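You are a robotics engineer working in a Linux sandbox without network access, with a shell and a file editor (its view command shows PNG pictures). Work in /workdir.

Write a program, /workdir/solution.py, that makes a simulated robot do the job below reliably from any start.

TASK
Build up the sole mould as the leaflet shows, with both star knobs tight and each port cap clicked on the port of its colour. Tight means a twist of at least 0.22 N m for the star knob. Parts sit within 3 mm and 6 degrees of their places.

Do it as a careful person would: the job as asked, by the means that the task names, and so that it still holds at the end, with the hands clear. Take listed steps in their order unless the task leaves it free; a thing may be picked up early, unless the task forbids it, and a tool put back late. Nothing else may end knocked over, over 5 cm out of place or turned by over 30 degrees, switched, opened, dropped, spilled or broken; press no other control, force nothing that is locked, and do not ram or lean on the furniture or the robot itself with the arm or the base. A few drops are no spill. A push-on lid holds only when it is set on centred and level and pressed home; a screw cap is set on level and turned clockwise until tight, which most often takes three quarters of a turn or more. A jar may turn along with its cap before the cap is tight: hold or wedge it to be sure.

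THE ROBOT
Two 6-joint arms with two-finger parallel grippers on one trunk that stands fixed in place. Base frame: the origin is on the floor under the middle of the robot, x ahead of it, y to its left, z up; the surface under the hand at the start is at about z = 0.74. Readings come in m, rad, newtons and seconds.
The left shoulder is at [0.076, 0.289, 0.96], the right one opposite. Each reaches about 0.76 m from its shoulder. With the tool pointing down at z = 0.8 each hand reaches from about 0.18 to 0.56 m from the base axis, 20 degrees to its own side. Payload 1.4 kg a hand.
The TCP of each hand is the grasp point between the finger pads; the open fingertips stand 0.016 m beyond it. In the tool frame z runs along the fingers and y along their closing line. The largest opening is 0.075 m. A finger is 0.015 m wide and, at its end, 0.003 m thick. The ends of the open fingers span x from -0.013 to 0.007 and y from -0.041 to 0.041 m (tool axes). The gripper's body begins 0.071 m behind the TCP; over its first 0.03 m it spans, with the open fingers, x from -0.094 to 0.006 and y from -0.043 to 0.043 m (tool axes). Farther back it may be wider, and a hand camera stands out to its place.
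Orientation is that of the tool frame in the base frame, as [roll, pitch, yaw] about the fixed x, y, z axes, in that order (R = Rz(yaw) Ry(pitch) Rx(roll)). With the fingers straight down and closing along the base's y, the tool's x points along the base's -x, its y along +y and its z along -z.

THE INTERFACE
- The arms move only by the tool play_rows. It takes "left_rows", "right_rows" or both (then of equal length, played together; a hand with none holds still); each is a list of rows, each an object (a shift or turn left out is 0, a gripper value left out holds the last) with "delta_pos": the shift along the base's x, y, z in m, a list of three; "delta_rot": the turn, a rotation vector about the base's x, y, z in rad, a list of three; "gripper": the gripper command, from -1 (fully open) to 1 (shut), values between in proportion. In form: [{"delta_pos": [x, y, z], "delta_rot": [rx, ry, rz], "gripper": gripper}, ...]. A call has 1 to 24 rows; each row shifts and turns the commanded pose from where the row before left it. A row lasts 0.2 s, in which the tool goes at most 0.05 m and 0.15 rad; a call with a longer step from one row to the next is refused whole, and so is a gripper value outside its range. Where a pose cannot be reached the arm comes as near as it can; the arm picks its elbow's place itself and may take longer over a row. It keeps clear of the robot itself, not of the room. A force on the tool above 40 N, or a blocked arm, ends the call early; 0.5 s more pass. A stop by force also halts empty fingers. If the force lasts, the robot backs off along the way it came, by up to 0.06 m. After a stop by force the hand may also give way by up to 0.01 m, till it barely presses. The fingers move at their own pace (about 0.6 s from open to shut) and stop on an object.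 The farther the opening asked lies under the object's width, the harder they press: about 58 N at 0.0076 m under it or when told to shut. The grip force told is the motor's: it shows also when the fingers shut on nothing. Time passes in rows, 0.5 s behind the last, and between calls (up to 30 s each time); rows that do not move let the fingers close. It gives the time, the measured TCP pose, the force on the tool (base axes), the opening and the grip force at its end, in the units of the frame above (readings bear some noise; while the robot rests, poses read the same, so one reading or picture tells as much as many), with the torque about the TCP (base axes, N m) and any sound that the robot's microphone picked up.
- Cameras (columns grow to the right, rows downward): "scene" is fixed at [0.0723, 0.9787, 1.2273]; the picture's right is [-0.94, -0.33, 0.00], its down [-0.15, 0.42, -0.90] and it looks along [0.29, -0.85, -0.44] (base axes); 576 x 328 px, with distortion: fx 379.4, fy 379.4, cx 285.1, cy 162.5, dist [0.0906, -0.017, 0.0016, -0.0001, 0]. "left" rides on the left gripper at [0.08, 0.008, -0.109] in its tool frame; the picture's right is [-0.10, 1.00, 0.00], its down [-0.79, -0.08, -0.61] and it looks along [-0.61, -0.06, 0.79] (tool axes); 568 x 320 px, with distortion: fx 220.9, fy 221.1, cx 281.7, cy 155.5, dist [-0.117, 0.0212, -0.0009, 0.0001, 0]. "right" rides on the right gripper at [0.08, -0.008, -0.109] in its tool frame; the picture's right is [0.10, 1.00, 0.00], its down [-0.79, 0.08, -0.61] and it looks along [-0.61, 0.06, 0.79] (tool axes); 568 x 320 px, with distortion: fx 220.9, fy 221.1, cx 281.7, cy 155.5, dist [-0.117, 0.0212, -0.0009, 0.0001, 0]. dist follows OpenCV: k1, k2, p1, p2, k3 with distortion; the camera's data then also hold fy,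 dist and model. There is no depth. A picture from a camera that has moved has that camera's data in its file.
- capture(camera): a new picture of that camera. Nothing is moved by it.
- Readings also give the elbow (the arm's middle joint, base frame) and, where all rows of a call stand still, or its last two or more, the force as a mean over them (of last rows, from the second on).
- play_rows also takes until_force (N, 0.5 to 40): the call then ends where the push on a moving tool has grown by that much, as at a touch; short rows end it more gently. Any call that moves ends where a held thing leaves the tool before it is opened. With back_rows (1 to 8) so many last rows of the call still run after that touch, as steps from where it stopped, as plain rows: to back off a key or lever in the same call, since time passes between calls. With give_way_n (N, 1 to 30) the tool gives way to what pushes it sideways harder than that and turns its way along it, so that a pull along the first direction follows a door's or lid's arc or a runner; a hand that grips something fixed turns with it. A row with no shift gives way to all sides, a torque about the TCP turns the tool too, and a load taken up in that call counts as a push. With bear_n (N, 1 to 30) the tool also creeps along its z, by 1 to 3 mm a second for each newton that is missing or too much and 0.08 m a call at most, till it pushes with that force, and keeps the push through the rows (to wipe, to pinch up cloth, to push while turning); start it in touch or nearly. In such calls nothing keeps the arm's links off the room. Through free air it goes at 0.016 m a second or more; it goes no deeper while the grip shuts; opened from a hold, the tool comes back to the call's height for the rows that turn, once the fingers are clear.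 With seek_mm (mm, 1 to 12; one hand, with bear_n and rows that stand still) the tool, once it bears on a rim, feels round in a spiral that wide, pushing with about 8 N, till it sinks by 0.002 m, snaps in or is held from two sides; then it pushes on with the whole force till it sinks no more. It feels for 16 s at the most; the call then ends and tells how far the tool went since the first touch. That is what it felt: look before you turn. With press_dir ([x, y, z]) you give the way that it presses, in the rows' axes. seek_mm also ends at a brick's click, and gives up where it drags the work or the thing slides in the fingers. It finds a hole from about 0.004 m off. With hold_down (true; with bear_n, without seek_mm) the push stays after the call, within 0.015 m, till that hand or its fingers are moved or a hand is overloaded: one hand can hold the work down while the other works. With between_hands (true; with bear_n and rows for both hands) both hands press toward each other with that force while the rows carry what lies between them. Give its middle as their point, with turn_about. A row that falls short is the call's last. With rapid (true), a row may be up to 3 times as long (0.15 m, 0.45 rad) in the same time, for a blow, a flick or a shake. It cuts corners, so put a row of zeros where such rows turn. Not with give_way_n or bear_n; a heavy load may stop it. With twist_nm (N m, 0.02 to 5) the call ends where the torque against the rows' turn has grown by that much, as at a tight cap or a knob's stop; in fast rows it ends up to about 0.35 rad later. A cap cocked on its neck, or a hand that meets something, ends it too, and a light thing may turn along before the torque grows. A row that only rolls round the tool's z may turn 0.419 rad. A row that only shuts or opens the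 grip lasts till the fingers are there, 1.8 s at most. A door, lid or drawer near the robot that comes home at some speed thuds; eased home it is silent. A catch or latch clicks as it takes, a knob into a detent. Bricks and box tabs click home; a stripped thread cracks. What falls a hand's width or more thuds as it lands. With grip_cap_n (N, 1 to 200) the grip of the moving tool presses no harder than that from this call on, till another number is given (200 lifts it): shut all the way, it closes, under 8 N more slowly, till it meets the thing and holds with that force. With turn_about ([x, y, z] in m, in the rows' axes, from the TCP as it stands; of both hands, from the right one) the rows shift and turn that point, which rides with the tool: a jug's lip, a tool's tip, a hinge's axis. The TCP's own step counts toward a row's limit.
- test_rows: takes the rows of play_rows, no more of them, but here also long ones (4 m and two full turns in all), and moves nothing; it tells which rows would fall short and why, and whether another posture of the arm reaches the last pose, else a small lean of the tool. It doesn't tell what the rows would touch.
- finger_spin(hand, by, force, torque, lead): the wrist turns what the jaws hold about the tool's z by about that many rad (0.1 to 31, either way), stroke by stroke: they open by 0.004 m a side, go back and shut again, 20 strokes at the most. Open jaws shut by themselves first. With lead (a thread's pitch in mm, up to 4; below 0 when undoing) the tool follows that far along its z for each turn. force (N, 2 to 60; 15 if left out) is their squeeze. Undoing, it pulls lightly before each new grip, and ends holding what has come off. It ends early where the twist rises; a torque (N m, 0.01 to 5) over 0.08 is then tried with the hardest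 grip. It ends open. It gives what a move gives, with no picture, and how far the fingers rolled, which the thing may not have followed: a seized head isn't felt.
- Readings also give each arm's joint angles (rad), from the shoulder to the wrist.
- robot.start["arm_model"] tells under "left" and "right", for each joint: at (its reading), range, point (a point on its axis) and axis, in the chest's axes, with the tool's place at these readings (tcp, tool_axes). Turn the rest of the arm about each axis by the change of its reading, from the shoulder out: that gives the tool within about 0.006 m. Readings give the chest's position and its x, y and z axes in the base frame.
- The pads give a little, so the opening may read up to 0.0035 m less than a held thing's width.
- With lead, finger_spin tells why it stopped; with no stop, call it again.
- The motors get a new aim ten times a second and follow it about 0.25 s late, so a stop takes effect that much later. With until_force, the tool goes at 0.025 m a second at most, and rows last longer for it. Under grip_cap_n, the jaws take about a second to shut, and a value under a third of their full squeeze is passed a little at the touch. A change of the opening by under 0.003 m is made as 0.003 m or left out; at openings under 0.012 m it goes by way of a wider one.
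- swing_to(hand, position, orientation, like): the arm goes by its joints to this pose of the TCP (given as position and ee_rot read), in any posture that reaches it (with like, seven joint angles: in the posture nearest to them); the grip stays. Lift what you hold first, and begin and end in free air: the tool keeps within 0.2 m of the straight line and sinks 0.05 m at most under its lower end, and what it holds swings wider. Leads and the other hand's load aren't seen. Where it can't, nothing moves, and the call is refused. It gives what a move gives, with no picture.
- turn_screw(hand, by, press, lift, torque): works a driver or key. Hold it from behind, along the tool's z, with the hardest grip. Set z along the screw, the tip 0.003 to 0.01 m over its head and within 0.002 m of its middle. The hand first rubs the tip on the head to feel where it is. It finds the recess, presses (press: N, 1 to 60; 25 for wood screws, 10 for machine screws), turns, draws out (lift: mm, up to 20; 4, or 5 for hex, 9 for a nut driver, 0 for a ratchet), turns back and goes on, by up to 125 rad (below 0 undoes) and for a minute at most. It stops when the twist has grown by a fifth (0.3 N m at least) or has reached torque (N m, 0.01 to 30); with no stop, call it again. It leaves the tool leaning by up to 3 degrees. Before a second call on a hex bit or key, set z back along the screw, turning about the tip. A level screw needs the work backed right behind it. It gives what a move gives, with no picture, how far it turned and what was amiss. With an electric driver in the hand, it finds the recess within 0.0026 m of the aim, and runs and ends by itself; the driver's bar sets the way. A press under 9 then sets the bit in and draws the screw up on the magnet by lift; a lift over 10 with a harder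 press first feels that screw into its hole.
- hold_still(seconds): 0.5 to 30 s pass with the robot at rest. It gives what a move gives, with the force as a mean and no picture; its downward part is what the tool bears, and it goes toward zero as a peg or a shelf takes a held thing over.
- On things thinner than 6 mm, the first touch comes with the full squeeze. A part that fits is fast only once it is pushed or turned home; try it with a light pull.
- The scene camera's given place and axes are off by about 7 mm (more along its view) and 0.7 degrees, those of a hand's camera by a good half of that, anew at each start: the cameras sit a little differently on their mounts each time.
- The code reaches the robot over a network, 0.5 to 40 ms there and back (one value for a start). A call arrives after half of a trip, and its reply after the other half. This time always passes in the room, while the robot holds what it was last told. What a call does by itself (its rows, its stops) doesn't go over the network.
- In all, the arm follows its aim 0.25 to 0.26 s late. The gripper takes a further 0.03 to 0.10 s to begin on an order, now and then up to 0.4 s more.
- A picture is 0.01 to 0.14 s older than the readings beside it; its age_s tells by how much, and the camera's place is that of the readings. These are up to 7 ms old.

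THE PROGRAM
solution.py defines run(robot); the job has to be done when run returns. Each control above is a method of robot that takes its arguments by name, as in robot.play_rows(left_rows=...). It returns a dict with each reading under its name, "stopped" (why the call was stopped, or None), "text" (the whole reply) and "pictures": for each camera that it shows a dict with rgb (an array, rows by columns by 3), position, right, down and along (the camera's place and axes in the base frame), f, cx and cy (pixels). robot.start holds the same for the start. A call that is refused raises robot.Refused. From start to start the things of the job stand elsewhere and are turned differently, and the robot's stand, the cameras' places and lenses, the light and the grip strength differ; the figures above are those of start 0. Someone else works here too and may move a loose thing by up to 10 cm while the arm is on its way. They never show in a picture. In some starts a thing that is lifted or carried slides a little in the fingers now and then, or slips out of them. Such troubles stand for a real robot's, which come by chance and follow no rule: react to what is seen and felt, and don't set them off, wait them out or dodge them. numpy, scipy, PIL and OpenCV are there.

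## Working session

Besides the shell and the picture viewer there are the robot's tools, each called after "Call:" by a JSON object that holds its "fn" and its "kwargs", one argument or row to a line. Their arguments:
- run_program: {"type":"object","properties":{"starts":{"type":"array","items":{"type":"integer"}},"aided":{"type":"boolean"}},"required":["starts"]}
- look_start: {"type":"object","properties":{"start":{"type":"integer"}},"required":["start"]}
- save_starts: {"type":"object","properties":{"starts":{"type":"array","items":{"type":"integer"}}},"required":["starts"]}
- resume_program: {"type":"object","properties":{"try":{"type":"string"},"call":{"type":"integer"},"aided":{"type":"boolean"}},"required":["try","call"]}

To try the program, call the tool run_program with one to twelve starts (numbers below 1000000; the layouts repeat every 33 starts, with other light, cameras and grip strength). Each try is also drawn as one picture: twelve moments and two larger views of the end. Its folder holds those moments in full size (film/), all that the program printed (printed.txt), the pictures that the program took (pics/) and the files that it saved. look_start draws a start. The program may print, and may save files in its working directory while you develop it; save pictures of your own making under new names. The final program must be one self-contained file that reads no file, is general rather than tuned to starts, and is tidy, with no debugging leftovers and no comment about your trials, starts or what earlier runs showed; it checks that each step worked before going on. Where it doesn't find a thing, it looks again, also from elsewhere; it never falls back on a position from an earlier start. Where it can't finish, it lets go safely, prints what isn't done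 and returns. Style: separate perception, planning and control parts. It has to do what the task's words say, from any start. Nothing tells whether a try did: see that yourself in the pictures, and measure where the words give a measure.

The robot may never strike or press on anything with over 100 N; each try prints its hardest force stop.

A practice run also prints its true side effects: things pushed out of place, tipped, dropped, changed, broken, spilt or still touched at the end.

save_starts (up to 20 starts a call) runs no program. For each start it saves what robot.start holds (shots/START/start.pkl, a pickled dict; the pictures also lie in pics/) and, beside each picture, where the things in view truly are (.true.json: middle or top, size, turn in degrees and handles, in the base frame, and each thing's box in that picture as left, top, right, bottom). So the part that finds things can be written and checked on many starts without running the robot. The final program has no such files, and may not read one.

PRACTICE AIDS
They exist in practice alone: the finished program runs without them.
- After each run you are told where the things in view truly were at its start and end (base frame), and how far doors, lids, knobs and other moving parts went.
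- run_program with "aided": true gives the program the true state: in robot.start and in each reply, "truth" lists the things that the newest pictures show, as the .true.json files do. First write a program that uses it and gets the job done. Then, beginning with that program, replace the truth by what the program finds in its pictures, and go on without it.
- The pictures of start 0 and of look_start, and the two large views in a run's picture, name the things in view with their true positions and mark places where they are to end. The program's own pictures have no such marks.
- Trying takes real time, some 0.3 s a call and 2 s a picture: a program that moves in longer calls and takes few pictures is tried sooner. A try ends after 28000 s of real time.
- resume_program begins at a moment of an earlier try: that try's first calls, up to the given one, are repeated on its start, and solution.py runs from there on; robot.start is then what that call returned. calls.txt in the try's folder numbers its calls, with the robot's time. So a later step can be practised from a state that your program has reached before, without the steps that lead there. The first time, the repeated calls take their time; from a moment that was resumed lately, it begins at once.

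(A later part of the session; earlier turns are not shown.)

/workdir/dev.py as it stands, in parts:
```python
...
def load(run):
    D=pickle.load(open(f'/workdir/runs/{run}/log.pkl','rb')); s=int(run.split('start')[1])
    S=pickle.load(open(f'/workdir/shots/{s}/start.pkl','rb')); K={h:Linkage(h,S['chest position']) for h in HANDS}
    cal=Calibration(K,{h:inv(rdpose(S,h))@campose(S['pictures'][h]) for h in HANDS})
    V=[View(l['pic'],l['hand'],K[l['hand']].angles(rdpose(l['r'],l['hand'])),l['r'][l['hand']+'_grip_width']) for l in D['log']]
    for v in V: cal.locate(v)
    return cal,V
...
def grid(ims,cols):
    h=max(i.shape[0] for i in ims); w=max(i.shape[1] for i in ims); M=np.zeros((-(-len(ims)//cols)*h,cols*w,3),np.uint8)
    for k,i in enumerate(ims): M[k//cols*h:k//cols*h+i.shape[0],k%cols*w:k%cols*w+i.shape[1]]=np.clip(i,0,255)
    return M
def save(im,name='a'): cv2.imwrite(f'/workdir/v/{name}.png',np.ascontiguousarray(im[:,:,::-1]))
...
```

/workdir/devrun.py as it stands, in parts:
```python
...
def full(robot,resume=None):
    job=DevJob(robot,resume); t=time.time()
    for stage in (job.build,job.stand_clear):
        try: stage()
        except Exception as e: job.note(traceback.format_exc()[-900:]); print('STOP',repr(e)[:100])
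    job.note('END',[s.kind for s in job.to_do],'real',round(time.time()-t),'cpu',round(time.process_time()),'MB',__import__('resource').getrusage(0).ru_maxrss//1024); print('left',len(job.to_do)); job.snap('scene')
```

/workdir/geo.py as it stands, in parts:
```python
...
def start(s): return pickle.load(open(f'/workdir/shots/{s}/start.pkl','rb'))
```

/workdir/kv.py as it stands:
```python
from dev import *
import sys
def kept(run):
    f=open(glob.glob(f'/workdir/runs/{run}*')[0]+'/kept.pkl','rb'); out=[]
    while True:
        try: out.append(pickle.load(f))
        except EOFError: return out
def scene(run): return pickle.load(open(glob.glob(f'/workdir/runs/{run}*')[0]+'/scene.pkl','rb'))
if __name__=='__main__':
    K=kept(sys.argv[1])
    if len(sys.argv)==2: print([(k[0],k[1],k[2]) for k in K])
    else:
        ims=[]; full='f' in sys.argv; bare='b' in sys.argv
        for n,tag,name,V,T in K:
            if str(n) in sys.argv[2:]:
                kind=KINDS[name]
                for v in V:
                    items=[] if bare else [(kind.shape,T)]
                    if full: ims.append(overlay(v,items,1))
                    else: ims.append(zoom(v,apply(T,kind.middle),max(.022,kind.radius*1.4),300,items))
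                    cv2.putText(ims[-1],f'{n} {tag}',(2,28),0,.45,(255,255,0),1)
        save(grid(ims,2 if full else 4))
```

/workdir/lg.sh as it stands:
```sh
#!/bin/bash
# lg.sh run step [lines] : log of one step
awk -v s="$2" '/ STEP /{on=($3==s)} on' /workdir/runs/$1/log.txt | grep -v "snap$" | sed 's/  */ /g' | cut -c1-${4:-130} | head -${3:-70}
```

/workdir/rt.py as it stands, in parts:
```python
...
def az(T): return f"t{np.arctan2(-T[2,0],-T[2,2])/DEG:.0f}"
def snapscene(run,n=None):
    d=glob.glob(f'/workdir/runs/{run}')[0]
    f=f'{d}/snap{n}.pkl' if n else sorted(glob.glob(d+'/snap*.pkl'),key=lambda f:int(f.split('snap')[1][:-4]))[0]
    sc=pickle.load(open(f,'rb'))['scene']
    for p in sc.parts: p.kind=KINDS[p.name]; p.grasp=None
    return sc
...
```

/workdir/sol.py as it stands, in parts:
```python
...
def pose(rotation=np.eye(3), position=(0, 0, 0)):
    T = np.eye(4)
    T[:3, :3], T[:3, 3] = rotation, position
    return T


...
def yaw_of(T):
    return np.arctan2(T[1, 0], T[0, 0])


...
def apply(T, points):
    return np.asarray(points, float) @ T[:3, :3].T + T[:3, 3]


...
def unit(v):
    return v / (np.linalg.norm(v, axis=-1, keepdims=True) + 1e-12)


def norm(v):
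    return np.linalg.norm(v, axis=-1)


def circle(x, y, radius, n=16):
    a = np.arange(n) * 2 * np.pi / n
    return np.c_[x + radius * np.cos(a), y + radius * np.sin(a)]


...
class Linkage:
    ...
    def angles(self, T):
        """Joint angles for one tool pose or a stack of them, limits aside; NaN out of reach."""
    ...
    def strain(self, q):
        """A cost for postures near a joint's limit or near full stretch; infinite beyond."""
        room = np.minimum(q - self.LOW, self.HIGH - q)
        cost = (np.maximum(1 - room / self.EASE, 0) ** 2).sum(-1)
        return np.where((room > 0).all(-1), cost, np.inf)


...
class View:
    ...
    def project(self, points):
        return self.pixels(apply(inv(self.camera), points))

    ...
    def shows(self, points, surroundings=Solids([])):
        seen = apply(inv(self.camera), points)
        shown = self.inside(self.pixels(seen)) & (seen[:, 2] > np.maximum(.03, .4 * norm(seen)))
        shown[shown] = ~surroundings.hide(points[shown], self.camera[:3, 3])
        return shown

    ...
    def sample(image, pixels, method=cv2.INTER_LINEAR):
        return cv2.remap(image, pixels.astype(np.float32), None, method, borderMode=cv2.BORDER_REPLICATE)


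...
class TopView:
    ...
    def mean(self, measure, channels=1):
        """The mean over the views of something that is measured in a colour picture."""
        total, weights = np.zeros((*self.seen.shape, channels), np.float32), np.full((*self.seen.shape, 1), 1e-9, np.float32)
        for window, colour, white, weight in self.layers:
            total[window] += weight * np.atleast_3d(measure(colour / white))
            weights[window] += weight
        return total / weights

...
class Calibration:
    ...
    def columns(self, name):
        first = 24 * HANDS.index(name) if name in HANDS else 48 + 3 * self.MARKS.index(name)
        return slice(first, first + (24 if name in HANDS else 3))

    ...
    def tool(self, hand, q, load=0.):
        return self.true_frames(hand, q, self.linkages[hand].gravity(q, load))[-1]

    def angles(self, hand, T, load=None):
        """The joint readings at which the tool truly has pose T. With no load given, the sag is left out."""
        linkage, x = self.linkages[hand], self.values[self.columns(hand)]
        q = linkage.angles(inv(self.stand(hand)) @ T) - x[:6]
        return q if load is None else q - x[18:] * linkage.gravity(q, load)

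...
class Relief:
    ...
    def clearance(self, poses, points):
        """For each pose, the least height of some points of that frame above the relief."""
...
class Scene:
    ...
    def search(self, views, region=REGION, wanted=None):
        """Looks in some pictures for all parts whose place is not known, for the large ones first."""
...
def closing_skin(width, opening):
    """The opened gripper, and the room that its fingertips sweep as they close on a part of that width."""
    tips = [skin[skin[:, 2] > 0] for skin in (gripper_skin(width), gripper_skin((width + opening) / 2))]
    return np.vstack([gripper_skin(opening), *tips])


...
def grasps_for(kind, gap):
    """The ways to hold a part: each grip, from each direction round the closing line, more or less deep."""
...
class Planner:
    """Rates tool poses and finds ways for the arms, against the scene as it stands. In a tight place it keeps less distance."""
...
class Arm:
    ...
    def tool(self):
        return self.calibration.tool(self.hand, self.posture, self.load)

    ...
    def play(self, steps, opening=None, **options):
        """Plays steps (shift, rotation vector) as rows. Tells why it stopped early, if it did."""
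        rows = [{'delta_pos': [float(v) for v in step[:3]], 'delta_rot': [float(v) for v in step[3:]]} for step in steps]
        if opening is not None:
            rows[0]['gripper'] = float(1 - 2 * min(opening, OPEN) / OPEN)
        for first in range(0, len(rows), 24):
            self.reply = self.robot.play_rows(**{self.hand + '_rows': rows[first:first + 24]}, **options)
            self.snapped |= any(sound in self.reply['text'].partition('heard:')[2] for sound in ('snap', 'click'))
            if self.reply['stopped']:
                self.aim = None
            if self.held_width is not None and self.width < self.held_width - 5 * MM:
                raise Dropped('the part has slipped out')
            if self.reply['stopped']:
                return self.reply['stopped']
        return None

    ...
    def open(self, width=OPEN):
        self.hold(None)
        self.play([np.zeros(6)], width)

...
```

View /workdir/v/a.png

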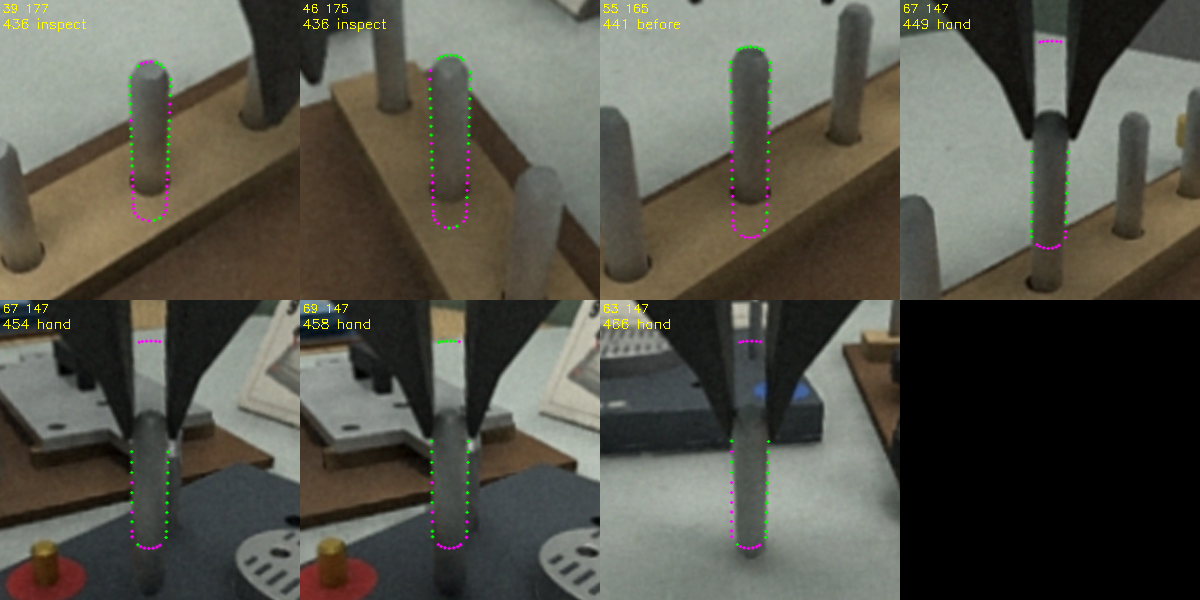

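```bash
cd /workdir; cat > sl.py <<'EOF'
import re,sys,glob,numpy as np
for d in sorted(sum([glob.glob(f'runs/{r}*') for r in sys.argv[1:]],[])):
    kind=prev=None; last=None; n=0
    for l in open(d+'/log.txt'):
        if ' STEP ' in l: kind=l.split()[3]; last=None
        if 'width' in l: last=None; n+=1
        if 'slipped' in l: print(d[5:],kind,l.strip()[:60])
        if 'in hand' in l: prev=l
        m=re.search(r'true-est \(tool axes\) \[(.*)\] tilt (\S+) est (\S+)',l)
        if m:
            e=np.array(m[1].split(),float)
            if (np.linalg.norm(e)>4.5 and (last is None or np.linalg.norm(e-last)>3.5)) or 'SLID' in prev: print(d[5:],kind,re.sub(' +',' ',prev.split('base')[0]).replace('in hand',''),'| err',e,m[2],m[3])
            last=e
    print(d[5:],'grasps',n)
EOF
python sl.py 029 026 | cut -c1-170
```

```text
026_start10 grasps 21
026_start11 pin [198]  0.85 p0.02 e0.0 [-10.3 0.3 11. -0.5 1.1 0.4]  | err [  8.7  -0.4 -11.4] 4 2.0
026_start11 pin [267]  1.00 p0.81 e0.0 [ 3.1 0.7 -0.8 -2.1 6.1 3.3]  | err [-5.3  0.3  1.2] 1 5.6
026_start11 grasps 12
026_start12 grasps 12
026_start13 pin [331]  0.72 p0.86 e0.0 [-6.7 0.6 12.1 -4.1 10.4 4.8]  | err [  5.   -0.1 -11.4] 1 10.4
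026_start13 grasps 12
026_start14 inner [471] the part has slipped out
026_start14 sprue [575]  0.87 p0.98 e0.0 [-0.6 0.1 -0.3 0.1 0.7 0. ]  | err [ -1.9 -10.9   1.4] 1 0.8
026_start14 grasps 22
026_start7 grasps 10
026_start8 waist [103] the part has slipped out
026_start8 outer [440]  0.96 p0.96 e0.0 [ 0.8 0.9 -0.3 0. -0. -0.3]  | err [-2.5 -4.1 -0.8] 1 1.6
026_start8 inner [479]  0.99 p0.95 e0.0 [ 1. -0.5 0.8 -0.1 -0.5 1.1]  | err [-1.3 -4.3 -1.3] 0 1.3
026_start8 grasps 14
026_start9 pin [339]  0.82 p0.96 e0.0 [-5.6 0.7 8. -1.2 9.9 6.5]  | err [  5.8  -0.5 -10.6] 2 9.9
026_start9 grasps 8
029_start10 grasps 23
029_start11 sprue [719]  2 SLID 1.00 p0.86 e0.0 [-2.4 0.2 4.2 -0.3 2.7 -0.2]  | err [ 2.4 -1.1 -4.4] 2 0.7
029_start11 grasps 24
029_start12 red [1378]  2 SLID 0.96 p0.98 e0.6 [-2.6 0.1 -1.2 -0.3 1.8 -0. ]  | err [ 3.2 -1.7 -1. ] 0 1.7
029_start12 blue [1437]  1 0.90 p0.15 e0.3 [-0.7 -0.1 -0.2 0.5 -0.5 1.4]  | err [ 3.2 -0.3 -3.2] 88 89.2
029_start12 grasps 21
029_start13 pin [463]  2 SLID 0.71 p0.83 e0.0 [0.4 0. 2.6 0.6 6. 0.1]  | err [-1.2  0.5 -2.6] 1 5.6
029_start13 pin [479]  2 SLID 0.65 p0.68 e0.0 [ 0.4 0.1 1.5 -0.5 4. -0.1]  | err [-0.9 -0.4 -4.1] 6 3.8
029_start13 pin [644]  2 SLID 0.59 p0.98 e0.0 [ -4.5 -0.2 -2.9 0.3 -15.4 -0.1]  | err [ 3.  -0.4  0.4] 11 15.6
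029_start13 sprue [1015] the part has slipped out
029_start13 grasps 24
029_start16 grasps 0
029_start19 waist [190] the part has slipped out
029_start19 pin [449]  1 0.55 p0.97 e0.0 [ 0.1 0. 0.1 -0.6 0. 1.7]  | err [10.8 -0.7 16.7] 1 1.2
029_start19 pin [466]  1 0.46 p0.90 e0.0 [ 0.1 0. 0.1 0.1 0.1 -0.2]  | err [ 3.4  0.3 19. ] 15 3.8
029_start19 grasps 9
029_start20 inner [632]  1 0.94 p0.88 e0.0 [-0.4 0.3 0.4 0.1 -3. 1.6]  | err [9.7 7.1 1.2] 9 9.6
029_start20 inner [669]  1 SLID 0.72 p0.83 e0.0 [-0.3 0.5 -0. -0. -2.7 1.1]  | err [12.   4.8  1.6] 9 8.5
029_start20 grasps 13
029_start7 red [1324]  2 SLID 0.93 p0.96 e0.6 [-2.3 0. 4. 0.9 8.9 0.6]  | err [ 2.3 -0.4 -5. ] 2 8.7
029_start7 grasps 20
029_start8 plate [794]  1 0.81 p0.86 e0.0 [ 0.1 -0. -0.8 0.1 0.1 -0. ]  | err [ 0.  -6.4 -1.1] 1 1.0
029_start8 knob [1078]  2 SLID 0.61 p0.49 e0.0 [-2.3 0.7 -1.8 -0.5 -0.9 -0.1]  | err [ 0.3  1.2 -0.4] 2 1.3
029_start8 red [1401]  2 SLID 1.00 p0.96 e0.0 [ 0.6 -0.1 -1.9 -0. 1.9 -0.2]  | err [-2.8  2.   2.3] 90 89.8
029_start8 grasps 24
029_start9 grasps 6
```

```bash
cd /workdir; ./lg.sh 029_start20 9 200 110 | grep -v "true-est" | head -64
```

```text
[602] STEP 9 inner ring t 735.0
[609] inspect inner ring ['0.93', '0.94'] paint 0.84 ends 0.0 lean 0 [-0.9 0.7 0.1]
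[609] inner ring left tight False cost 0.8 tilt 0 touch [ 0. 0. 11.]
[613] before 0.91 paint 0.94 [-0.2 1.9 -0.1 0.2 0. 0.1]
[618] at grasp [ 0.6 0.4 0.5 0.3 -0. -0.2]
[619] width 0.0296 0.03
[622] in hand 1 0.93 p0.95 e0.0 [ 1. -0.2 0.3 0.5 -0.1 0.2] base None
[631] waited 6
[632] in hand 1 0.94 p0.88 e0.0 [-0.4 0.3 0.4 0.1 -3. 1.6] base None
[632] out of reach for the left arm
[636] in hand 1 0.94 p0.90 e0.0 [-0.2 -0. 0.5 0.2 -0.4 0.1] base [0.4 0.3 0.2]
[638] lower 0 N [-1.6 -0.4 1. -0.1 0.1 0.1] 0.0
[639] lower 0 N [-0.9 -1.1 -0.8 0.1 -0. -0.1] -2.4
[640] lower 0 N [-0.9 -1. -0.7 0.1 -0. -0.1] -2.5
[650] inspect inner ring ['0.93', '0.93'] paint 0.93 ends 0.0 lean 0 [ 0.7 1.9 -0.1]
[650] inner ring left tight False cost 0.8 tilt 0 touch [ 0. 0. 11.]
[654] before 0.90 paint 0.94 [ 0.2 -0.4 -0.2 -0.1 -0. -0.3]
[658] at grasp [-0.2 0.4 0. 0.3 0. 0.2]
[659] width 0.0296 0.03
[662] in hand 1 0.83 p0.93 e0.0 [ 0.2 -0.2 -0.2 0.7 0.4 0.4] base [-0.2 -0.3 0.8]
[668] waited 4
[669] in hand 1 SLID 0.72 p0.83 e0.0 [-0.3 0.5 -0. -0. -2.7 1.1] base None
[673] waited 2
[674] in hand 1 0.92 p0.76 e0.0 [-0.1 -0. 0.6 -0.1 -0.4 0.3] base None
[678] stuck over seat [13.8 1.6 5.3 -0.3 -3.8 1.8]
[678] out of reach for the left arm
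[701] inspect inner ring [] None
[723] inspect inner ring [] None
[729] inspect inner ring [] None
[736] inspect inner ring [] None
[744] inspect inner ring ['0.25'] paint 0.88 ends 0.0 lean 8 [-3.4 9.5 7.4]
[850] waited 3
[851] inspect inner ring [] None
[859] inspect inner ring [] None
[866] inspect inner ring [] None
[971] inspect inner ring [] None
[979] inspect inner ring [] None
[983] waited 2
[987] inspect inner ring [] None
[987] Traceback (most recent call last):
 File "/workdir/devrun.py", line 64, in full
 try: stage()
 ~~~~~^^
 File "/workdir/sol.py", line 2444, in build
 parts = [self.install(step) for step in steps]
 ~~~~~~~~~~~~^^^^^^
 File "/workdir/devrun.py", line 46, in install
 p=Job.install(s,step); s.truly(step.kind); return p
 File "/workdir/sol.py", line 2383, in install
 self.locate(part)
 ~~~~~~~~~~~^^^^^^
 File "/workdir/sol.py", line 2155, in locate
 raise Trouble(f'the {part.name} is not to be seen')
sol.Trouble: the inner ring is not to be seen

[989] END ['inner ring', 'plate', 'sprue', 'collar', 'collar', 'knob', 'knob', 'red cap', 'blue cap'] real 160
```

```bash
cd /workdir; awk '($1>=622 && $1<=634) || ($1>=663 && $1<=684)' runs/029_start20/texts.txt | sed 's/play_rows//; s/(left hand): the force on the tool passed its limit at 40 N (the readings are from after the stop); the commanded pose is now the measured one//g' | cut -c1-260; cat > /tmp/a.py <<'EOF'
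from kv import *
K=kept(sys.argv[1])
for n,tag,name,V,T in K:
    if str(n) in sys.argv[2:] and tag!='truth':
        print(n,tag,T[:3,3]*1e3)
        for v in V: print('  ',v.hand,v.reading/DEG,v.tool[:3,3]*1e3, 'tilt',np.arccos(-v.tool[2,2]).round(2)/DEG//1)
sc=scene(sys.argv[1]); print({h:sc.calibration.values[sc.calibration.columns(h)][:6]/DEG for h in HANDS})
EOF
cp /tmp/a.py qv.py; python qv.py 029_start20 622 632 669 674 
```

```text
623  [('left_rows', 24)] None F[-6.9, 2.9, -8.0] M[-0.06, -0.09, 0.03] w0.0296 | 
624  [('left_rows', 6)] None F[-8.1, 2.6, -5.4] M[-0.28, -0.65, -0.01] w0.0296 | 
625  [('left_rows', 1)] None F[-9.4, 2.9, -1.1] M[-0.39, -1.12, 0.03] w0.0296 | 
626  [('left_rows', 1)] None F[-10.4, 3.5, -1.8] M[-0.47, -1.31, 0.01] w0.0296 | 
627  [('left_rows', 1)] stopped in row 1  F[-24.3, 8.0, -5.6] M[0.06, -0.35, 0.05] w0.0296 | stops so far: 1, the hardest at 40 N stopped in row 1 
628  [('left_rows', 1)] stopped in row 1  F[3.6, -1.5, -4.2] M[-0.05, 0.05, 0.02] w0.0296 | stops so far: 2, the hardest at 40 N stopped in row 1 
629  [('left_rows', 1)] None F[9.8, -2.4, -2.8] M[0.03, -0.06, 0.01] w0.0296 | stops so far: 2, the hardest at 40 N
630  [('left_rows', 1)] None F[9.7, -3.5, -2.5] M[0.02, -0.07, 0.06] w0.0296 | stops so far: 2, the hardest at 40 N
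631  [('left_rows', 1)] None F[9.4, -2.9, -2.9] M[0.01, -0.05, 0.0] w0.0296 | stops so far: 2, the hardest at 40 N
633  [('left_rows', 24)] None F[0.7, -0.2, -3.6] M[-0.03, 0.01, 0.03] w0.0296 | stops so far: 2, the hardest at 40 N
634  [('left_rows', 1)] None F[0.1, -0.6, -4.2] M[0.0, -0.06, 0.01] w0.0296 | stops so far: 2, the hardest at 40 N
663  [('left_rows', 23)] None F[-8.9, 3.2, -5.3] M[-0.4, -1.43, 0.03] w0.0296 | left hand out of reach, approached as far as the arm can: row 21 (row 21: joint 4 at its end (1 is at the shoulder); short by 0.01 m and 0.035 rad) stops so far: 2, the hardest at 
664  [('left_rows', 1)] None F[-11.5, 4.2, -2.7] M[-0.39, -1.74, 0.07] w0.0296 | stops so far: 2, the hardest at 40 N
665  [('left_rows', 1)] None F[-35.3, 9.9, -9.7] M[-0.43, -1.84, 0.06] w0.0296 | stops so far: 2, the hardest at 40 N
666  [('left_rows', 1)] stopped in row 1  F[-29.6, 7.6, -7.8] M[0.14, -0.16, 0.03] w0.0296 | stops so far: 3, the hardest at 40 N stopped in row 1 
667  [('left_rows', 1)] None F[-24.8, 7.3, -7.3] M[0.05, -0.11, 0.02] w0.0296 | stops so far: 3, the hardest at 40 N
668  [('left_rows', 1)] None F[-24.7, 7.9, -7.2] M[0.02, -0.11, 0.04] w0.0296 | stops so far: 3, the hardest at 40 N
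670  [('left_rows', 13)] stopped in row 7  F[-9.6, 3.5, -1.8] M[0.11, -0.12, 0.04] w0.0296 | stops so far: 4, the hardest at 40 N stopped in row 7 
671  [('left_rows', 1)] None F[9.3, -4.0, -0.8] M[0.21, -0.09, 0.08] w0.0296 | stops so far: 4, the hardest at 40 N
672  [('left_rows', 1)] None F[4.1, -1.3, 0.9] M[0.14, -0.1, 0.04] w0.0296 | stops so far: 4, the hardest at 40 N
673  [('left_rows', 1)] None F[5.4, -2.3, 0.0] M[0.11, -0.06, 0.05] w0.0296 | stops so far: 4, the hardest at 40 N
675  [('left_rows', 3)] None F[-4.9, 2.2, -4.8] M[-0.14, -0.5, -0.03] w0.0296 | stops so far: 4, the hardest at 40 N
676  [('left_rows', 2)] None F[-11.4, 4.4, -7.7] M[-0.37, -0.98, 0.01] w0.0296 | stops so far: 4, the hardest at 40 N
677  [('left_rows', 2)] None F[12.3, -2.9, -6.2] M[-0.18, -0.19, 0.1] w0.0296 | stops so far: 4, the hardest at 40 N
678  [('left_rows', 1)] None F[-5.0, 3.3, -4.3] M[-0.1, -0.26, 0.25] w0.0296 | left hand out of reach, approached as far as the arm can: row 1 (row 1: joint 4 at its end (1 is at the shoulder); short by 0.006 m and 0.035 rad) stops so far: 4, the hardest at 40
679  [('left_rows', 24)] stopped in row 10 (left hand): the held thing left the tool; the commanded pose is now the measured one F[3.2, -1.6, 1.2] M[0.01, 0.04, -0.02] w0.0 | stops so far: 4, the hardest at 40 N stopped in row 10 (left hand): the held thing le
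680  [('left_rows', 1)] None F[0.4, -0.2, -1.0] M[-0.02, -0.05, -0.01] w0.0 | stops so far: 4, the hardest at 40 N
681  [('left_rows', 3)] None F[-0.4, 0.0, 1.7] M[0.04, 0.04, -0.01] w0.0752 | stops so far: 4, the hardest at 40 N
682  [('left_rows', 1)] None F[-0.7, 1.2, 0.0] M[0.0, 0.01, 0.0] w0.0752 | stops so far: 4, the hardest at 40 N
683  [('left_rows', 1)] None F[-0.8, 0.2, 0.5] M[0.02, 0.03, 0.02] w0.0752 | stops so far: 4, the hardest at 40 N
622 hand [482.9 450.7 782.1]
   left [ 26.6  48.1  73.9  54.    0.4 -58.9] [480.9 451.2 811.9] tilt 0.0
632 hand [548.   90.5 800.9]
   left [-19.4  70.6  26.2  72.1   2.7 -32.7] [543.5  93.8 830.7] tilt 6.0
669 hand [555.5 141.  804.2]
   left [-16.   69.1  28.3  71.9  -0.6 -17.6] [551.8 142.7 833.7] tilt 6.0
674 hand [551.1 122.9 800.6]
   left [-17.7  70.1  26.9  72.7  -0.9 -24.5] [547.2 124.4 830.7] tilt 6.0
{'left': array([-0.4,  1.1,  0. ,  4.3, -1.4, -2.8]), 'right': array([ 0.4,  0.8, -0.2, -0.4, -1.3, -5.8])}
```

```bash
cd /workdir; cat rt.py | head -20; python - <<'EOF'
import pickle
S=pickle.load(open('shots/16/start.pkl','rb'))
print([j['range'] for j in S['arm_model']['right']['joints']] if 'joints' in S['arm_model']['right'] else S['arm_model']['right'].keys())
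print(S['chest position'])
EOF
ls runs/029_start16/*.pkl; python kv.py 029_start16 104 111 f b
```

```text
"""offline routes from a snapshot: rt.py RUN[:call]…"""
from kv import *
def az(T): return f"t{np.arctan2(-T[2,0],-T[2,2])/DEG:.0f}"
def snapscene(run,n=None):
    d=glob.glob(f'/workdir/runs/{run}')[0]
    f=f'{d}/snap{n}.pkl' if n else sorted(glob.glob(d+'/snap*.pkl'),key=lambda f:int(f.split('snap')[1][:-4]))[0]
    sc=pickle.load(open(f,'rb'))['scene']
    for p in sc.parts: p.kind=KINDS[p.name]; p.grasp=None
    return sc
def choose(sc,step):
    parts=[p for p in sc.parts if p.name==step.kind and p.seat is None]
    seats=sorted([s for s in STEPS if s.kind==step.kind][-len(parts):],key=lambda s:(sc.base@s.seat)[1,3])
    parts.sort(key=lambda p:0 if p.spot is None else p.spot[1])
    return next(p for p,o in zip(parts,seats) if o is step)
def routes(sc,verbose=False):
    out=[]
    for st in STEPS:
        p=choose(sc,st); line=''; t=time.time(); first=None; sp=p.spot; ln=None if p.pose is None else round(lean_of(p.pose)/DEG)
        if p.pose is None: out.append(st.kind+' MISSING'); p.seat=st.seat; continue
        try:
dict_keys(['at', 'range', 'point', 'axis', 'slides', 'tcp', 'tool_axes'])
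[0.0, 0.0, 0.96]
runs/029_start16/kept.pkl
runs/029_start16/scene.pkl
runs/029_start16/snap97.pkl
```

View /workdir/v/a.png

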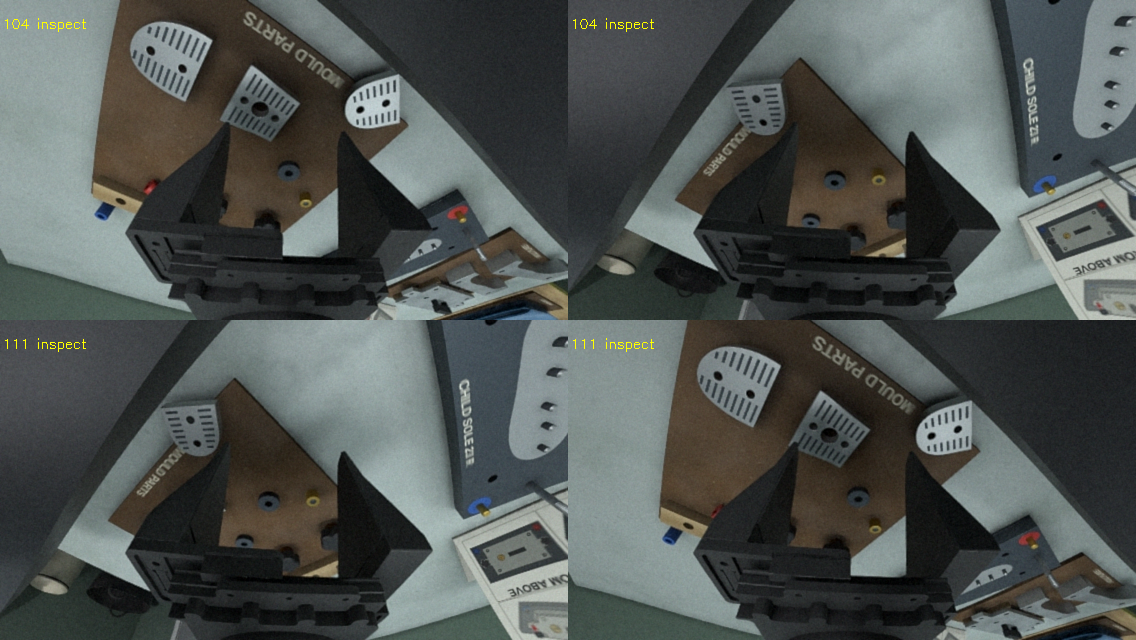

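View /workdir/shots/16/pics/000_scene.png

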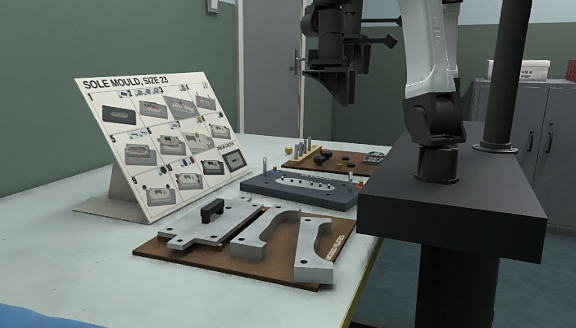

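```bash
cd /workdir; tail -n +21 rt.py; cat > /tmp/b.py <<'EOF'
from rt import *
S=pickle.load(open('shots/16/start.pkl','rb')); print(np.round(S['arm_model']['right']['range'],2).tolist())
sc=snapscene('029_start16'); p=sc.parts[0]; print(p.pose[:3,3]*1e3,yaw_of(p.pose)/DEG)
for tight in (False,True):
  pl=Planner(sc,p,tight)
  for g in grasps_for(p.kind,pl.gap):
    T=p.pose@g.tool; q=sc.calibration.angles('right',T); sk=closing_skin(g.width,g.opening)
    st=sc.calibration.linkages['right'].strain(q)
    lo,hi=(pl.near.clearance(T[None],x)[0]*1e3 for x in (sk[sk[:,2]>-.012],sk[sk[:,2]<=-.012]))
    P=apply(T,sk); under=P[(P[:,2]<.875)]
    if np.isfinite(st) and lo>0 and under[:,0].min()>.162: print(tight,g.width,g.touch*1e3,az(T),'yaw',round(yaw_of(T)/DEG),q/DEG,round(st,1),round(lo,1),round(hi,1),'minx',round(under[:,0].min()*1e3))
EOF
cp /tmp/b.py b_.py; python b_.py | head -40
```

```text
            for leg in range(4):
                r=Route(Planner(sc,p),p,sc.base@shift(z=st.release)@st.seat); r.total,h,T,g=r.pick(); seat,P=r.put(h,g); first=first or r.total
                line+=f" | {h[0]} {r.total:.1f} d{g.touch[2]*1e3:.0f} {az(T@g.tool)} -> {'SEAT' if seat else (P[:2,3]*1e3).round()} {az(P@g.tool)}"
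                if seat: break
                pit=min((0,90,180),key=lambda a:abs(a*DEG-lean_of(P))); m=apply(P,p.kind.middle)
                p.lay(p.kind.resting(m[0],m[1],apply(P,p.kind.corners)[:,2].min(),np.arctan2(-P[1,2],-P[0,2]) if pit==90 else yaw_of(P),pit*DEG))
        except Trouble as e: line+=' TROUBLE '+str(e); first=99
        p.seat=st.seat
        if verbose or first>6.5: out.append(f'{st.kind} {(sp*1e3).round()} lean {ln} {time.time()-t:.0f}s'+line)
    return out
if __name__=='__main__':
    for a in sys.argv[1:]:
        if a=='v': continue
        if a.isdigit():
            from u2 import gets
            sc=gets(int(a))[0]
            for p in sc.parts:
                p.kind=KINDS[p.name]; p.spot=None
                if p.pose is not None: p.lay(p.pose)
        else: sc=snapscene(a)
        print(a,(sc.base[:2,3]*1e3).round(),round(yaw_of(sc.base)/DEG),*routes(sc,'v' in sys.argv),sep='\n   ',flush=True)
[[-2.58, 3.02], [-1.54, 2.06], [0.0, 0.0], [0.03, 3.05], [-1.54, 1.54], [0.03, 3.11], [-2.06, 2.06]]
[ 195.1 -130.3  747.8] 142.85510631827424Traceback (most recent call last):
  File "/workdir/b_.py", line 11, in <module>
    if np.isfinite(st) and lo>0 and under[:,0].min()>.162: print(tight,g.width,g.touch*1e3,az(T),'yaw',round(yaw_of(T)/DEG),q/DEG,round(st,1),round(lo,1),round(hi,1),'minx',round(under[:,0].min()*1e3))
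                                                                                                                                  ~~~~~^^^^^^
TypeError: type numpy.ndarray doesn't define __round__ method
```

```bash
cd /workdir; sed -i 's/round(st,1)/np.round(st,1)/' b_.py; python b_.py | head -40
```

```text
[[-2.58, 3.02], [-1.54, 2.06], [0.0, 0.0], [0.03, 3.05], [-1.54, 1.54], [0.03, 3.11], [-2.06, 2.06]]
[ 195.1 -130.3  747.8] 142.85510631827424
True 0.0465 [ 3.  0. 13.] t-30 yaw -127 [ 52.2  49.3 101.9  61.2   1.7  -2.1] 0.0 0.5 13.3 minx 169
True 0.0465 [ 3.  0. 13.] t-23 yaw -127 [ 52.2  42.1 110.2  52.6   1.6  -2. ] 0.0 1.2 -62.0 minx 169
True 0.0465 [ 3.  0. 13.] t-15 yaw -127 [ 52.1  35.1 118.4  44.    1.5  -2. ] 0.0 2.0 -81.1 minx 164
```

```bash
cd /workdir; cat > b_.py <<'EOF'
from rt import *
sc=snapscene('029_start16'); p=sc.parts[0]
for gap in (.018,.006):
  for g in grasps_for(p.kind,gap):
    T=p.pose@g.tool; q=sc.calibration.angles('right',T); sk=closing_skin(g.width,g.opening)
    st=sc.calibration.linkages['right'].strain(q)
    P=apply(T,sk); under=P[(P[:,2]<.875)]; band=under[under[:,2]>.797]
    if abs(g.touch[2]-.011)<1e-4 and np.isfinite(st) and under[:,0].min()>.155: print(gap,g.width,az(T),'yaw',round(yaw_of(T)/DEG),q/DEG,np.round(st,1),'minx',round(under[:,0].min()*1e3),'band',round(band[:,0].min()*1e3),'low',round(P[:,2].min()*1e3-748,1))
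# platform edge in pictures
K=kept('029_start16'); V=[v for k in K if k[1]=='inspect' for v in k[3]][:2]
ims=[]
for v in V:
    im=cv2.resize(np.uint8(255*(v.rgb/255)**.6),None,fx=1,fy=1)
    for z,c in ((.8,(255,0,0)),(.872,(0,255,0))):
        for y in np.arange(-.4,.2,.01):
            X=np.array([[.17,y,z]])
            if v.shows(X)[0]: cv2.circle(im,tuple(np.int32(v.project(X)[0])),1,c,-1)
    ims.append(im)
save(grid(ims,2))
EOF
python b_.py | head -40
```

```text
0.018 0.0445 t-45 yaw 142 [ 18.6  46.  126.   40.1 -33.7  45. ] 0.0 minx 161 band 184 low -14.8
0.018 0.0445 t-38 yaw 143 [ 21.1  39.3 130.9  34.5 -29.1  50.9] 0.0 minx 161 band 177 low 0.2
0.018 0.0445 t-30 yaw 143 [ 24.1  33.  135.3  30.  -24.   56.6] 0.0 minx 161 band 173 low 0.3
0.018 0.0445 t-23 yaw 143 [ 27.8  27.2 139.   26.4 -18.4  62.2] 0.0 minx 161 band 168 low 0.5
0.018 0.0445 t-15 yaw 143 [ 32.2  22.2 142.   23.9 -12.2  67.7] 0.0 minx 161 band 163 low 0.9
0.018 0.0445 t-8 yaw 143 [ 37.2  18.  144.2  22.4  -5.5  73.2] 0.1 minx 157 band 157 low 1.3
0.018 0.0465 t-45 yaw -127 [52.4 63.5 86.2 77.7  1.8 -2.1] 0.0 minx 162 band 174 low -15.0
0.018 0.0465 t-38 yaw -127 [52.3 56.1 94.7 69.2  1.8 -2.1] 0.0 minx 162 band 170 low 0.1
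0.018 0.0465 t-30 yaw -127 [ 52.2  48.8 103.   60.6   1.7  -2.1] 0.0 minx 162 band 166 low 0.3
0.018 0.0465 t-23 yaw -127 [ 52.2  41.7 111.3  52.    1.6  -2. ] 0.0 minx 162 band 162 low 0.5
0.018 0.0465 t-15 yaw -127 [ 52.1  34.7 119.4  43.3   1.5  -2. ] 0.0 minx 157 band 157 low 0.9
0.006 0.0445 t-45 yaw 142 [ 18.6  46.  126.   40.1 -33.7  45. ] 0.0 minx 165 band 188 low -14.8
0.006 0.0445 t-38 yaw 143 [ 21.1  39.3 130.9  34.5 -29.1  50.9] 0.0 minx 165 band 181 low 0.2
0.006 0.0445 t-30 yaw 143 [ 24.1  33.  135.3  30.  -24.   56.6] 0.0 minx 165 band 176 low 0.3
0.006 0.0445 t-23 yaw 143 [ 27.8  27.2 139.   26.4 -18.4  62.2] 0.0 minx 165 band 172 low 0.6
0.006 0.0445 t-15 yaw 143 [ 32.2  22.2 142.   23.9 -12.2  67.7] 0.0 minx 165 band 166 low 0.9
0.006 0.0445 t-8 yaw 143 [ 37.2  18.  144.2  22.4  -5.5  73.2] 0.1 minx 160 band 160 low 1.4
0.006 0.0465 t-45 yaw -127 [52.4 63.5 86.2 77.7  1.8 -2.1] 0.0 minx 167 band 178 low -14.9
0.006 0.0465 t-38 yaw -127 [52.3 56.1 94.7 69.2  1.8 -2.1] 0.0 minx 167 band 174 low 0.2
0.006 0.0465 t-30 yaw -127 [ 52.2  48.8 103.   60.6   1.7  -2.1] 0.0 minx 167 band 171 low 0.3
0.006 0.0465 t-23 yaw -127 [ 52.2  41.7 111.3  52.    1.6  -2. ] 0.0 minx 167 band 167 low 0.6
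0.006 0.0465 t-15 yaw -127 [ 52.1  34.7 119.4  43.3   1.5  -2. ] 0.0 minx 162 band 162 low 0.9
0.006 0.0465 t-8 yaw -127 [ 52.   28.  127.5  34.5   1.5  -1.9] 0.0 minx 157 band 157 low 1.3
```

View /workdir/v/a.png

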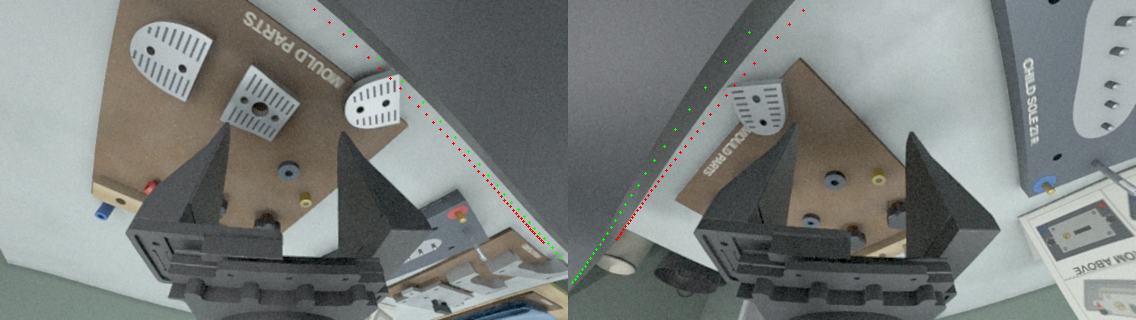

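```bash
cd /workdir; cat > b_.py <<'EOF'
from rt import *
def edge_score(V,x,z):
    s=[]
    for v in V:
        X=np.c_[np.full(60,x),np.linspace(-.4,.4,60),np.full(60,z)]; X=X[v.shows(X,v.blockers)]
        if len(X)<3: continue
        u=v.project(X); t=unit(v.project(X+(0,.001,0))-u); n=t[:,::-1]*(1,-1); g=np.log(v.rgb.astype(np.float32).mean(2)+5)
        s+=list(abs(v.sample(g,(u+n)[None])-v.sample(g,(u-n)[None]))[0])
    return np.mean(s) if s else 0
V=[]
for run in ('029_start16','029_start7','029_start11'):
    K=kept(run); V+=[v for k in K if k[1] in('inspect','survey') for v in k[3] if v.shows(np.c_[np.full(60,.16),np.linspace(-.4,.4,60),np.full(60,.83)],v.blockers).sum()>10][:16]
print(len(V))
xs=np.arange(.145,.176,.002); zs=np.arange(.785,.885,.004)
M=np.array([[edge_score(V,x,z) for x in xs] for z in zs])
print('    ',(xs*1e3).round()); 
for z,r in zip(zs,M): print(round(z*1e3),(r*100).round().astype(int))
EOF
python b_.py
```

```text
48
     [145. 147. 149. 151. 153. 155. 157. 159. 161. 163. 165. 167. 169. 171. 173. 175.]
785 [10 16 19 18 14 10 11  9  6  8  9  6  6  6  7  7]
789 [ 5  7 11 16 21 20 15 12  9  8  9  7  5  6  6  7]
793 [ 3  4  4  5  9 16 25 24 16 11 10  8  6  5  6  7]
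797 [ 3  3  4  4  4  4  8 16 25 21 17 12  8  7  7  7]
801 [ 3  3  3  4  4  4  4  7 11 16 22 18 12 11 10  8]
805 [ 3  3  3  3  4  4  4  5  6  8 12 16 16 14 12 11]
809 [ 3  3  3  3  4  4  3  5  5  6  7  9 10 12 14 14]
813 [ 3  3  3  3  3  4  4  4  5  5  5  7  7  7  9 10]
817 [3 3 3 3 3 4 4 4 5 5 6 6 6 6 7 8]
821 [3 3 3 3 3 4 4 4 5 5 5 6 6 4 5 6]
825 [3 3 3 3 3 3 4 4 5 5 5 6 5 4 4 5]
829 [3 3 3 3 3 3 4 4 4 5 4 6 6 4 4 4]
833 [4 4 3 3 3 3 3 4 4 5 5 5 6 4 4 4]
837 [5 4 4 3 3 3 3 4 4 5 5 4 7 4 4 4]
841 [8 6 5 4 4 3 3 3 4 5 5 4 6 5 4 4]
845 [9 9 8 6 5 4 3 3 4 5 5 4 5 6 4 4]
849 [20 17 14 11  8  7  5  4  4  4  5  4  5  6  4  4]
853 [ 9 12 17 22 21 16 10  7  5  5  5  4  4  6  5  4]
857 [ 4  5  7  9 14 22 28 24 16 11  8  6  4  6  5  5]
861 [ 2  2  2  2  2  3  5 10 19 22 21 17 13 12 10  8]
865 [ 2  3  3  3  3  3  3  3  5  8 13 16 16 15 14 13]
869 [ 3  3  3  3  3  3  3  3  3  4  6  8  9 11 14 14]
873 [3 3 3 3 3 3 3 3 3 3 4 5 6 7 9 8]
877 [3 3 3 3 3 3 3 3 3 3 4 4 4 5 8 8]
881 [4 4 3 3 3 3 3 3 3 3 3 4 4 4 4 6]
```

```bash
cd /workdir; awk '($1>=444 && $1<=449)' runs/029_start19/texts.txt | cut -c1-200; for x in "029_start19 190" "029_start13 1015" "026_start8 103" "026_start14 471"; do set -- $x; echo $x; awk -v n=$2 '($1>=n-2 && $1<=n)' runs/$1/texts.txt | cut -c1-230; done; grep -B3 -A3 "in hand" runs/026_start7/log.txt | grep -n "in hand\|true-est" | tail -12 | sed 's/  */ /g' | cut -c1-120; python kv.py 029_start19 560 565 
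```

```text
444 play_rows [('right_rows', 1)] None F[1.1, 0.2, 1.6] M[-0.03, 0.03, 0.05] w0.0281 | 
445 play_rows [('right_rows', 1), ('grip_cap_n', 60)] None F[0.1, 0.0, 0.9] M[0.03, 0.08, 0.03] w0.0086 | 
446 play_rows [('right_rows', 5)] None F[-6.9, -3.6, 0.1] M[0.0, -0.08, -0.01] w0.0086 | 
447 play_rows [('right_rows', 1)] None F[0.0, -0.9, -0.5] M[0.01, -0.02, -0.02] w0.0086 | 
448 play_rows [('right_rows', 1)] None F[-0.4, 0.0, -1.4] M[-0.01, -0.03, 0.01] w0.0086 | 
029_start19 190
188 play_rows [('right_rows', 1)] None F[-2.2, -0.3, -1.1] M[-0.01, -0.06, -0.05] w0.067 | 
189 play_rows [('right_rows', 1), ('grip_cap_n', 60)] None F[-0.3, 0.2, 0.5] M[-0.04, 0.0, 0.01] w0.049 | 
190 play_rows [('right_rows', 6)] stopped in row 5 (right hand): the held thing left the tool; the commanded pose is now the measured one F[-0.4, 0.0, -2.8] M[-0.01, -0.05, -0.03] w0.0 | stopped in row 5 (right hand): the held thi
029_start13 1015
1013 play_rows [('right_rows', 1)] None F[1.6, 0.5, -2.2] M[-0.03, -0.04, 0.04] w0.0225 | 
1015 play_rows [('right_rows', 22)] stopped in row 4 (right hand): the held thing left the tool; the commanded pose is now the measured one F[-2.0, 1.2, 1.0] M[0.01, -0.02, 0.0] w0.0 | stopped in row 4 (right hand): the held thing
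026_start8 103
101 play_rows [('left_rows', 5)] None F[-2.8, 4.2, -2.9] M[-0.03, -0.03, -0.01] w0.0526 | 
103 play_rows [('left_rows', 23)] stopped in row 5 (left hand): the held thing left the tool; the commanded pose is now the measured one F[-0.1, 0.4, 0.4] M[-0.03, 0.01, 0.0] w0.0 | stopped in row 5 (left hand): the held thing lef
026_start14 471
469 play_rows [('left_rows', 7)] None F[-1.5, -4.3, -24.9] M[0.0, -0.01, 0.19] w0.0282 | 
471 play_rows [('left_rows', 1)] stopped in row 1 (left hand): the held thing left the tool; the commanded pose is now the measured one F[-2.8, -0.2, 1.5] M[0.04, -0.04, 0.02] w0.0 | stopped in row 1 (left hand): the held thing le
152:[447] in hand 0.95 p0.98 e0.0 [ 1.4 -0.6 0.5 -0.9 -0.2 0.9] base None
153:[447] true-est (tool axes) [-0.2 2.1 -1.2] tilt 0 est 1.0
154:[450] in hand 0.85 p0.98 e0.0 [ 4. -0.3 4.3 -1.5 -0.4 2.5] base [ 0.1 0. 0.1 -0. 0. -0.1]
155:[450] true-est (tool axes) [ 2.4 -0.9 -3. ] tilt 1 est 1.8
156:[452] in hand 0.81 p0.98 e0.0 [ 0. -0.1 -0.1 0.1 0.1 0. ] base [ 0.3 -0.3 0.2 -0. 0. -0.1]
157:[452] true-est (tool axes) [ 3.2 -1.3 -3.1] tilt 2 est 0.1
164:[463] in hand 0.83 p0.99 e0.0 [-0.1 -0. -0.2 0.1 -0.8 0.1] base [-0. -0. 0.1 0. -0. 0. ]
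165:[463] true-est (tool axes) [ 1.5 -0.3 -2.7] tilt 2 est 0.8
172:[475] in hand 0.78 p0.95 e0.0 [-0.1 -0. -0. 0. -0.9 0. ] base [-0.3 -0.1 0.2 -0. 0.1 -0. ]
173:[475] true-est (tool axes) [ 3.1 0.1 -3. ] tilt 2 est 0.9
180:[486] in hand 0.80 p0.96 e0.0 [ 0. 0. -0.1 0.1 -0.5 -0. ] base [ 0.4 -0.3 0.3 0. 0. -0.1]
181:[486] true-est (tool axes) [ 3.2 -0.7 -2.3] tilt 2 est 0.7
```

View /workdir/v/a.png

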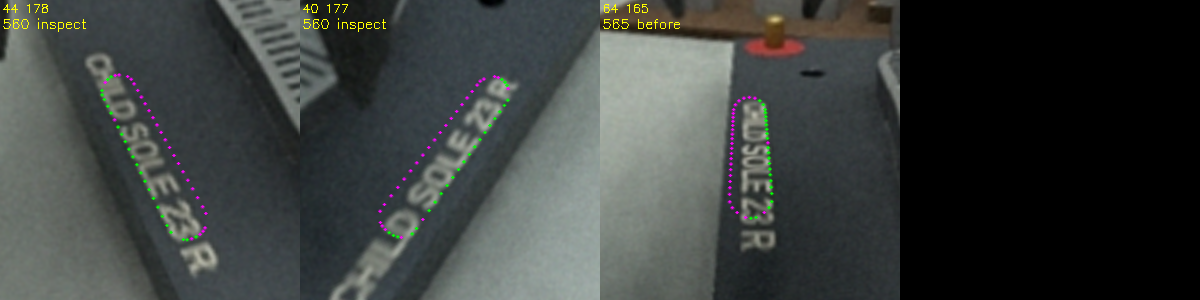

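```bash
cd /workdir; python kv.py 029_start19 487; ./lg.sh 029_start11 15 400 100 | grep -v "true-est" | awk '/stroke/{printf "%s%s ", $3, substr($4,1,1); next} /lower|in hand|on seat|at grasp|width/{next} {print}' | head -50
```

```text
[916] STEP 15 knob t 1089.1
[923] inspect knob ['0.52', '0.54'] paint 0.96 ends 0.0 lean 0 [ 0.1 -0.1 -0.6]
[923] knob left tight False cost 0.4 tilt 7 touch [0. 0. 3.]
[927] before 0.42 paint 0.97 [-0.8 -0.2 0. -0. -0. -0.5]
[946] over seat [ 1. 0.2 1.9 0.2 -0.3 -0.1]
[953] pull 0.8931114915976535 5.442191184896182 [2.3, -0.2, -3.1]
[954] fitted True 5.1
[963] TRUE knob [-113.3 -0.7 60. ] z [47. 72.] tilt 0 yaw 3.0
[963] TRUE knob [113.4 -0.3 60. ] z [47. 72.] tilt 0 yaw 75.0
186F 185F 185F 186F 185F 186F 186F 186F 139F 186F 186F 186F 185F 185F 186F 186F 185F 185F 185F 184F 122T [1139] knob 0 True 0.5
186F 183F 4T [1167] knob 1 True 1.1
2T [1178] knob 0 True 0.5
2T [1191] knob 1 True 1.1
```

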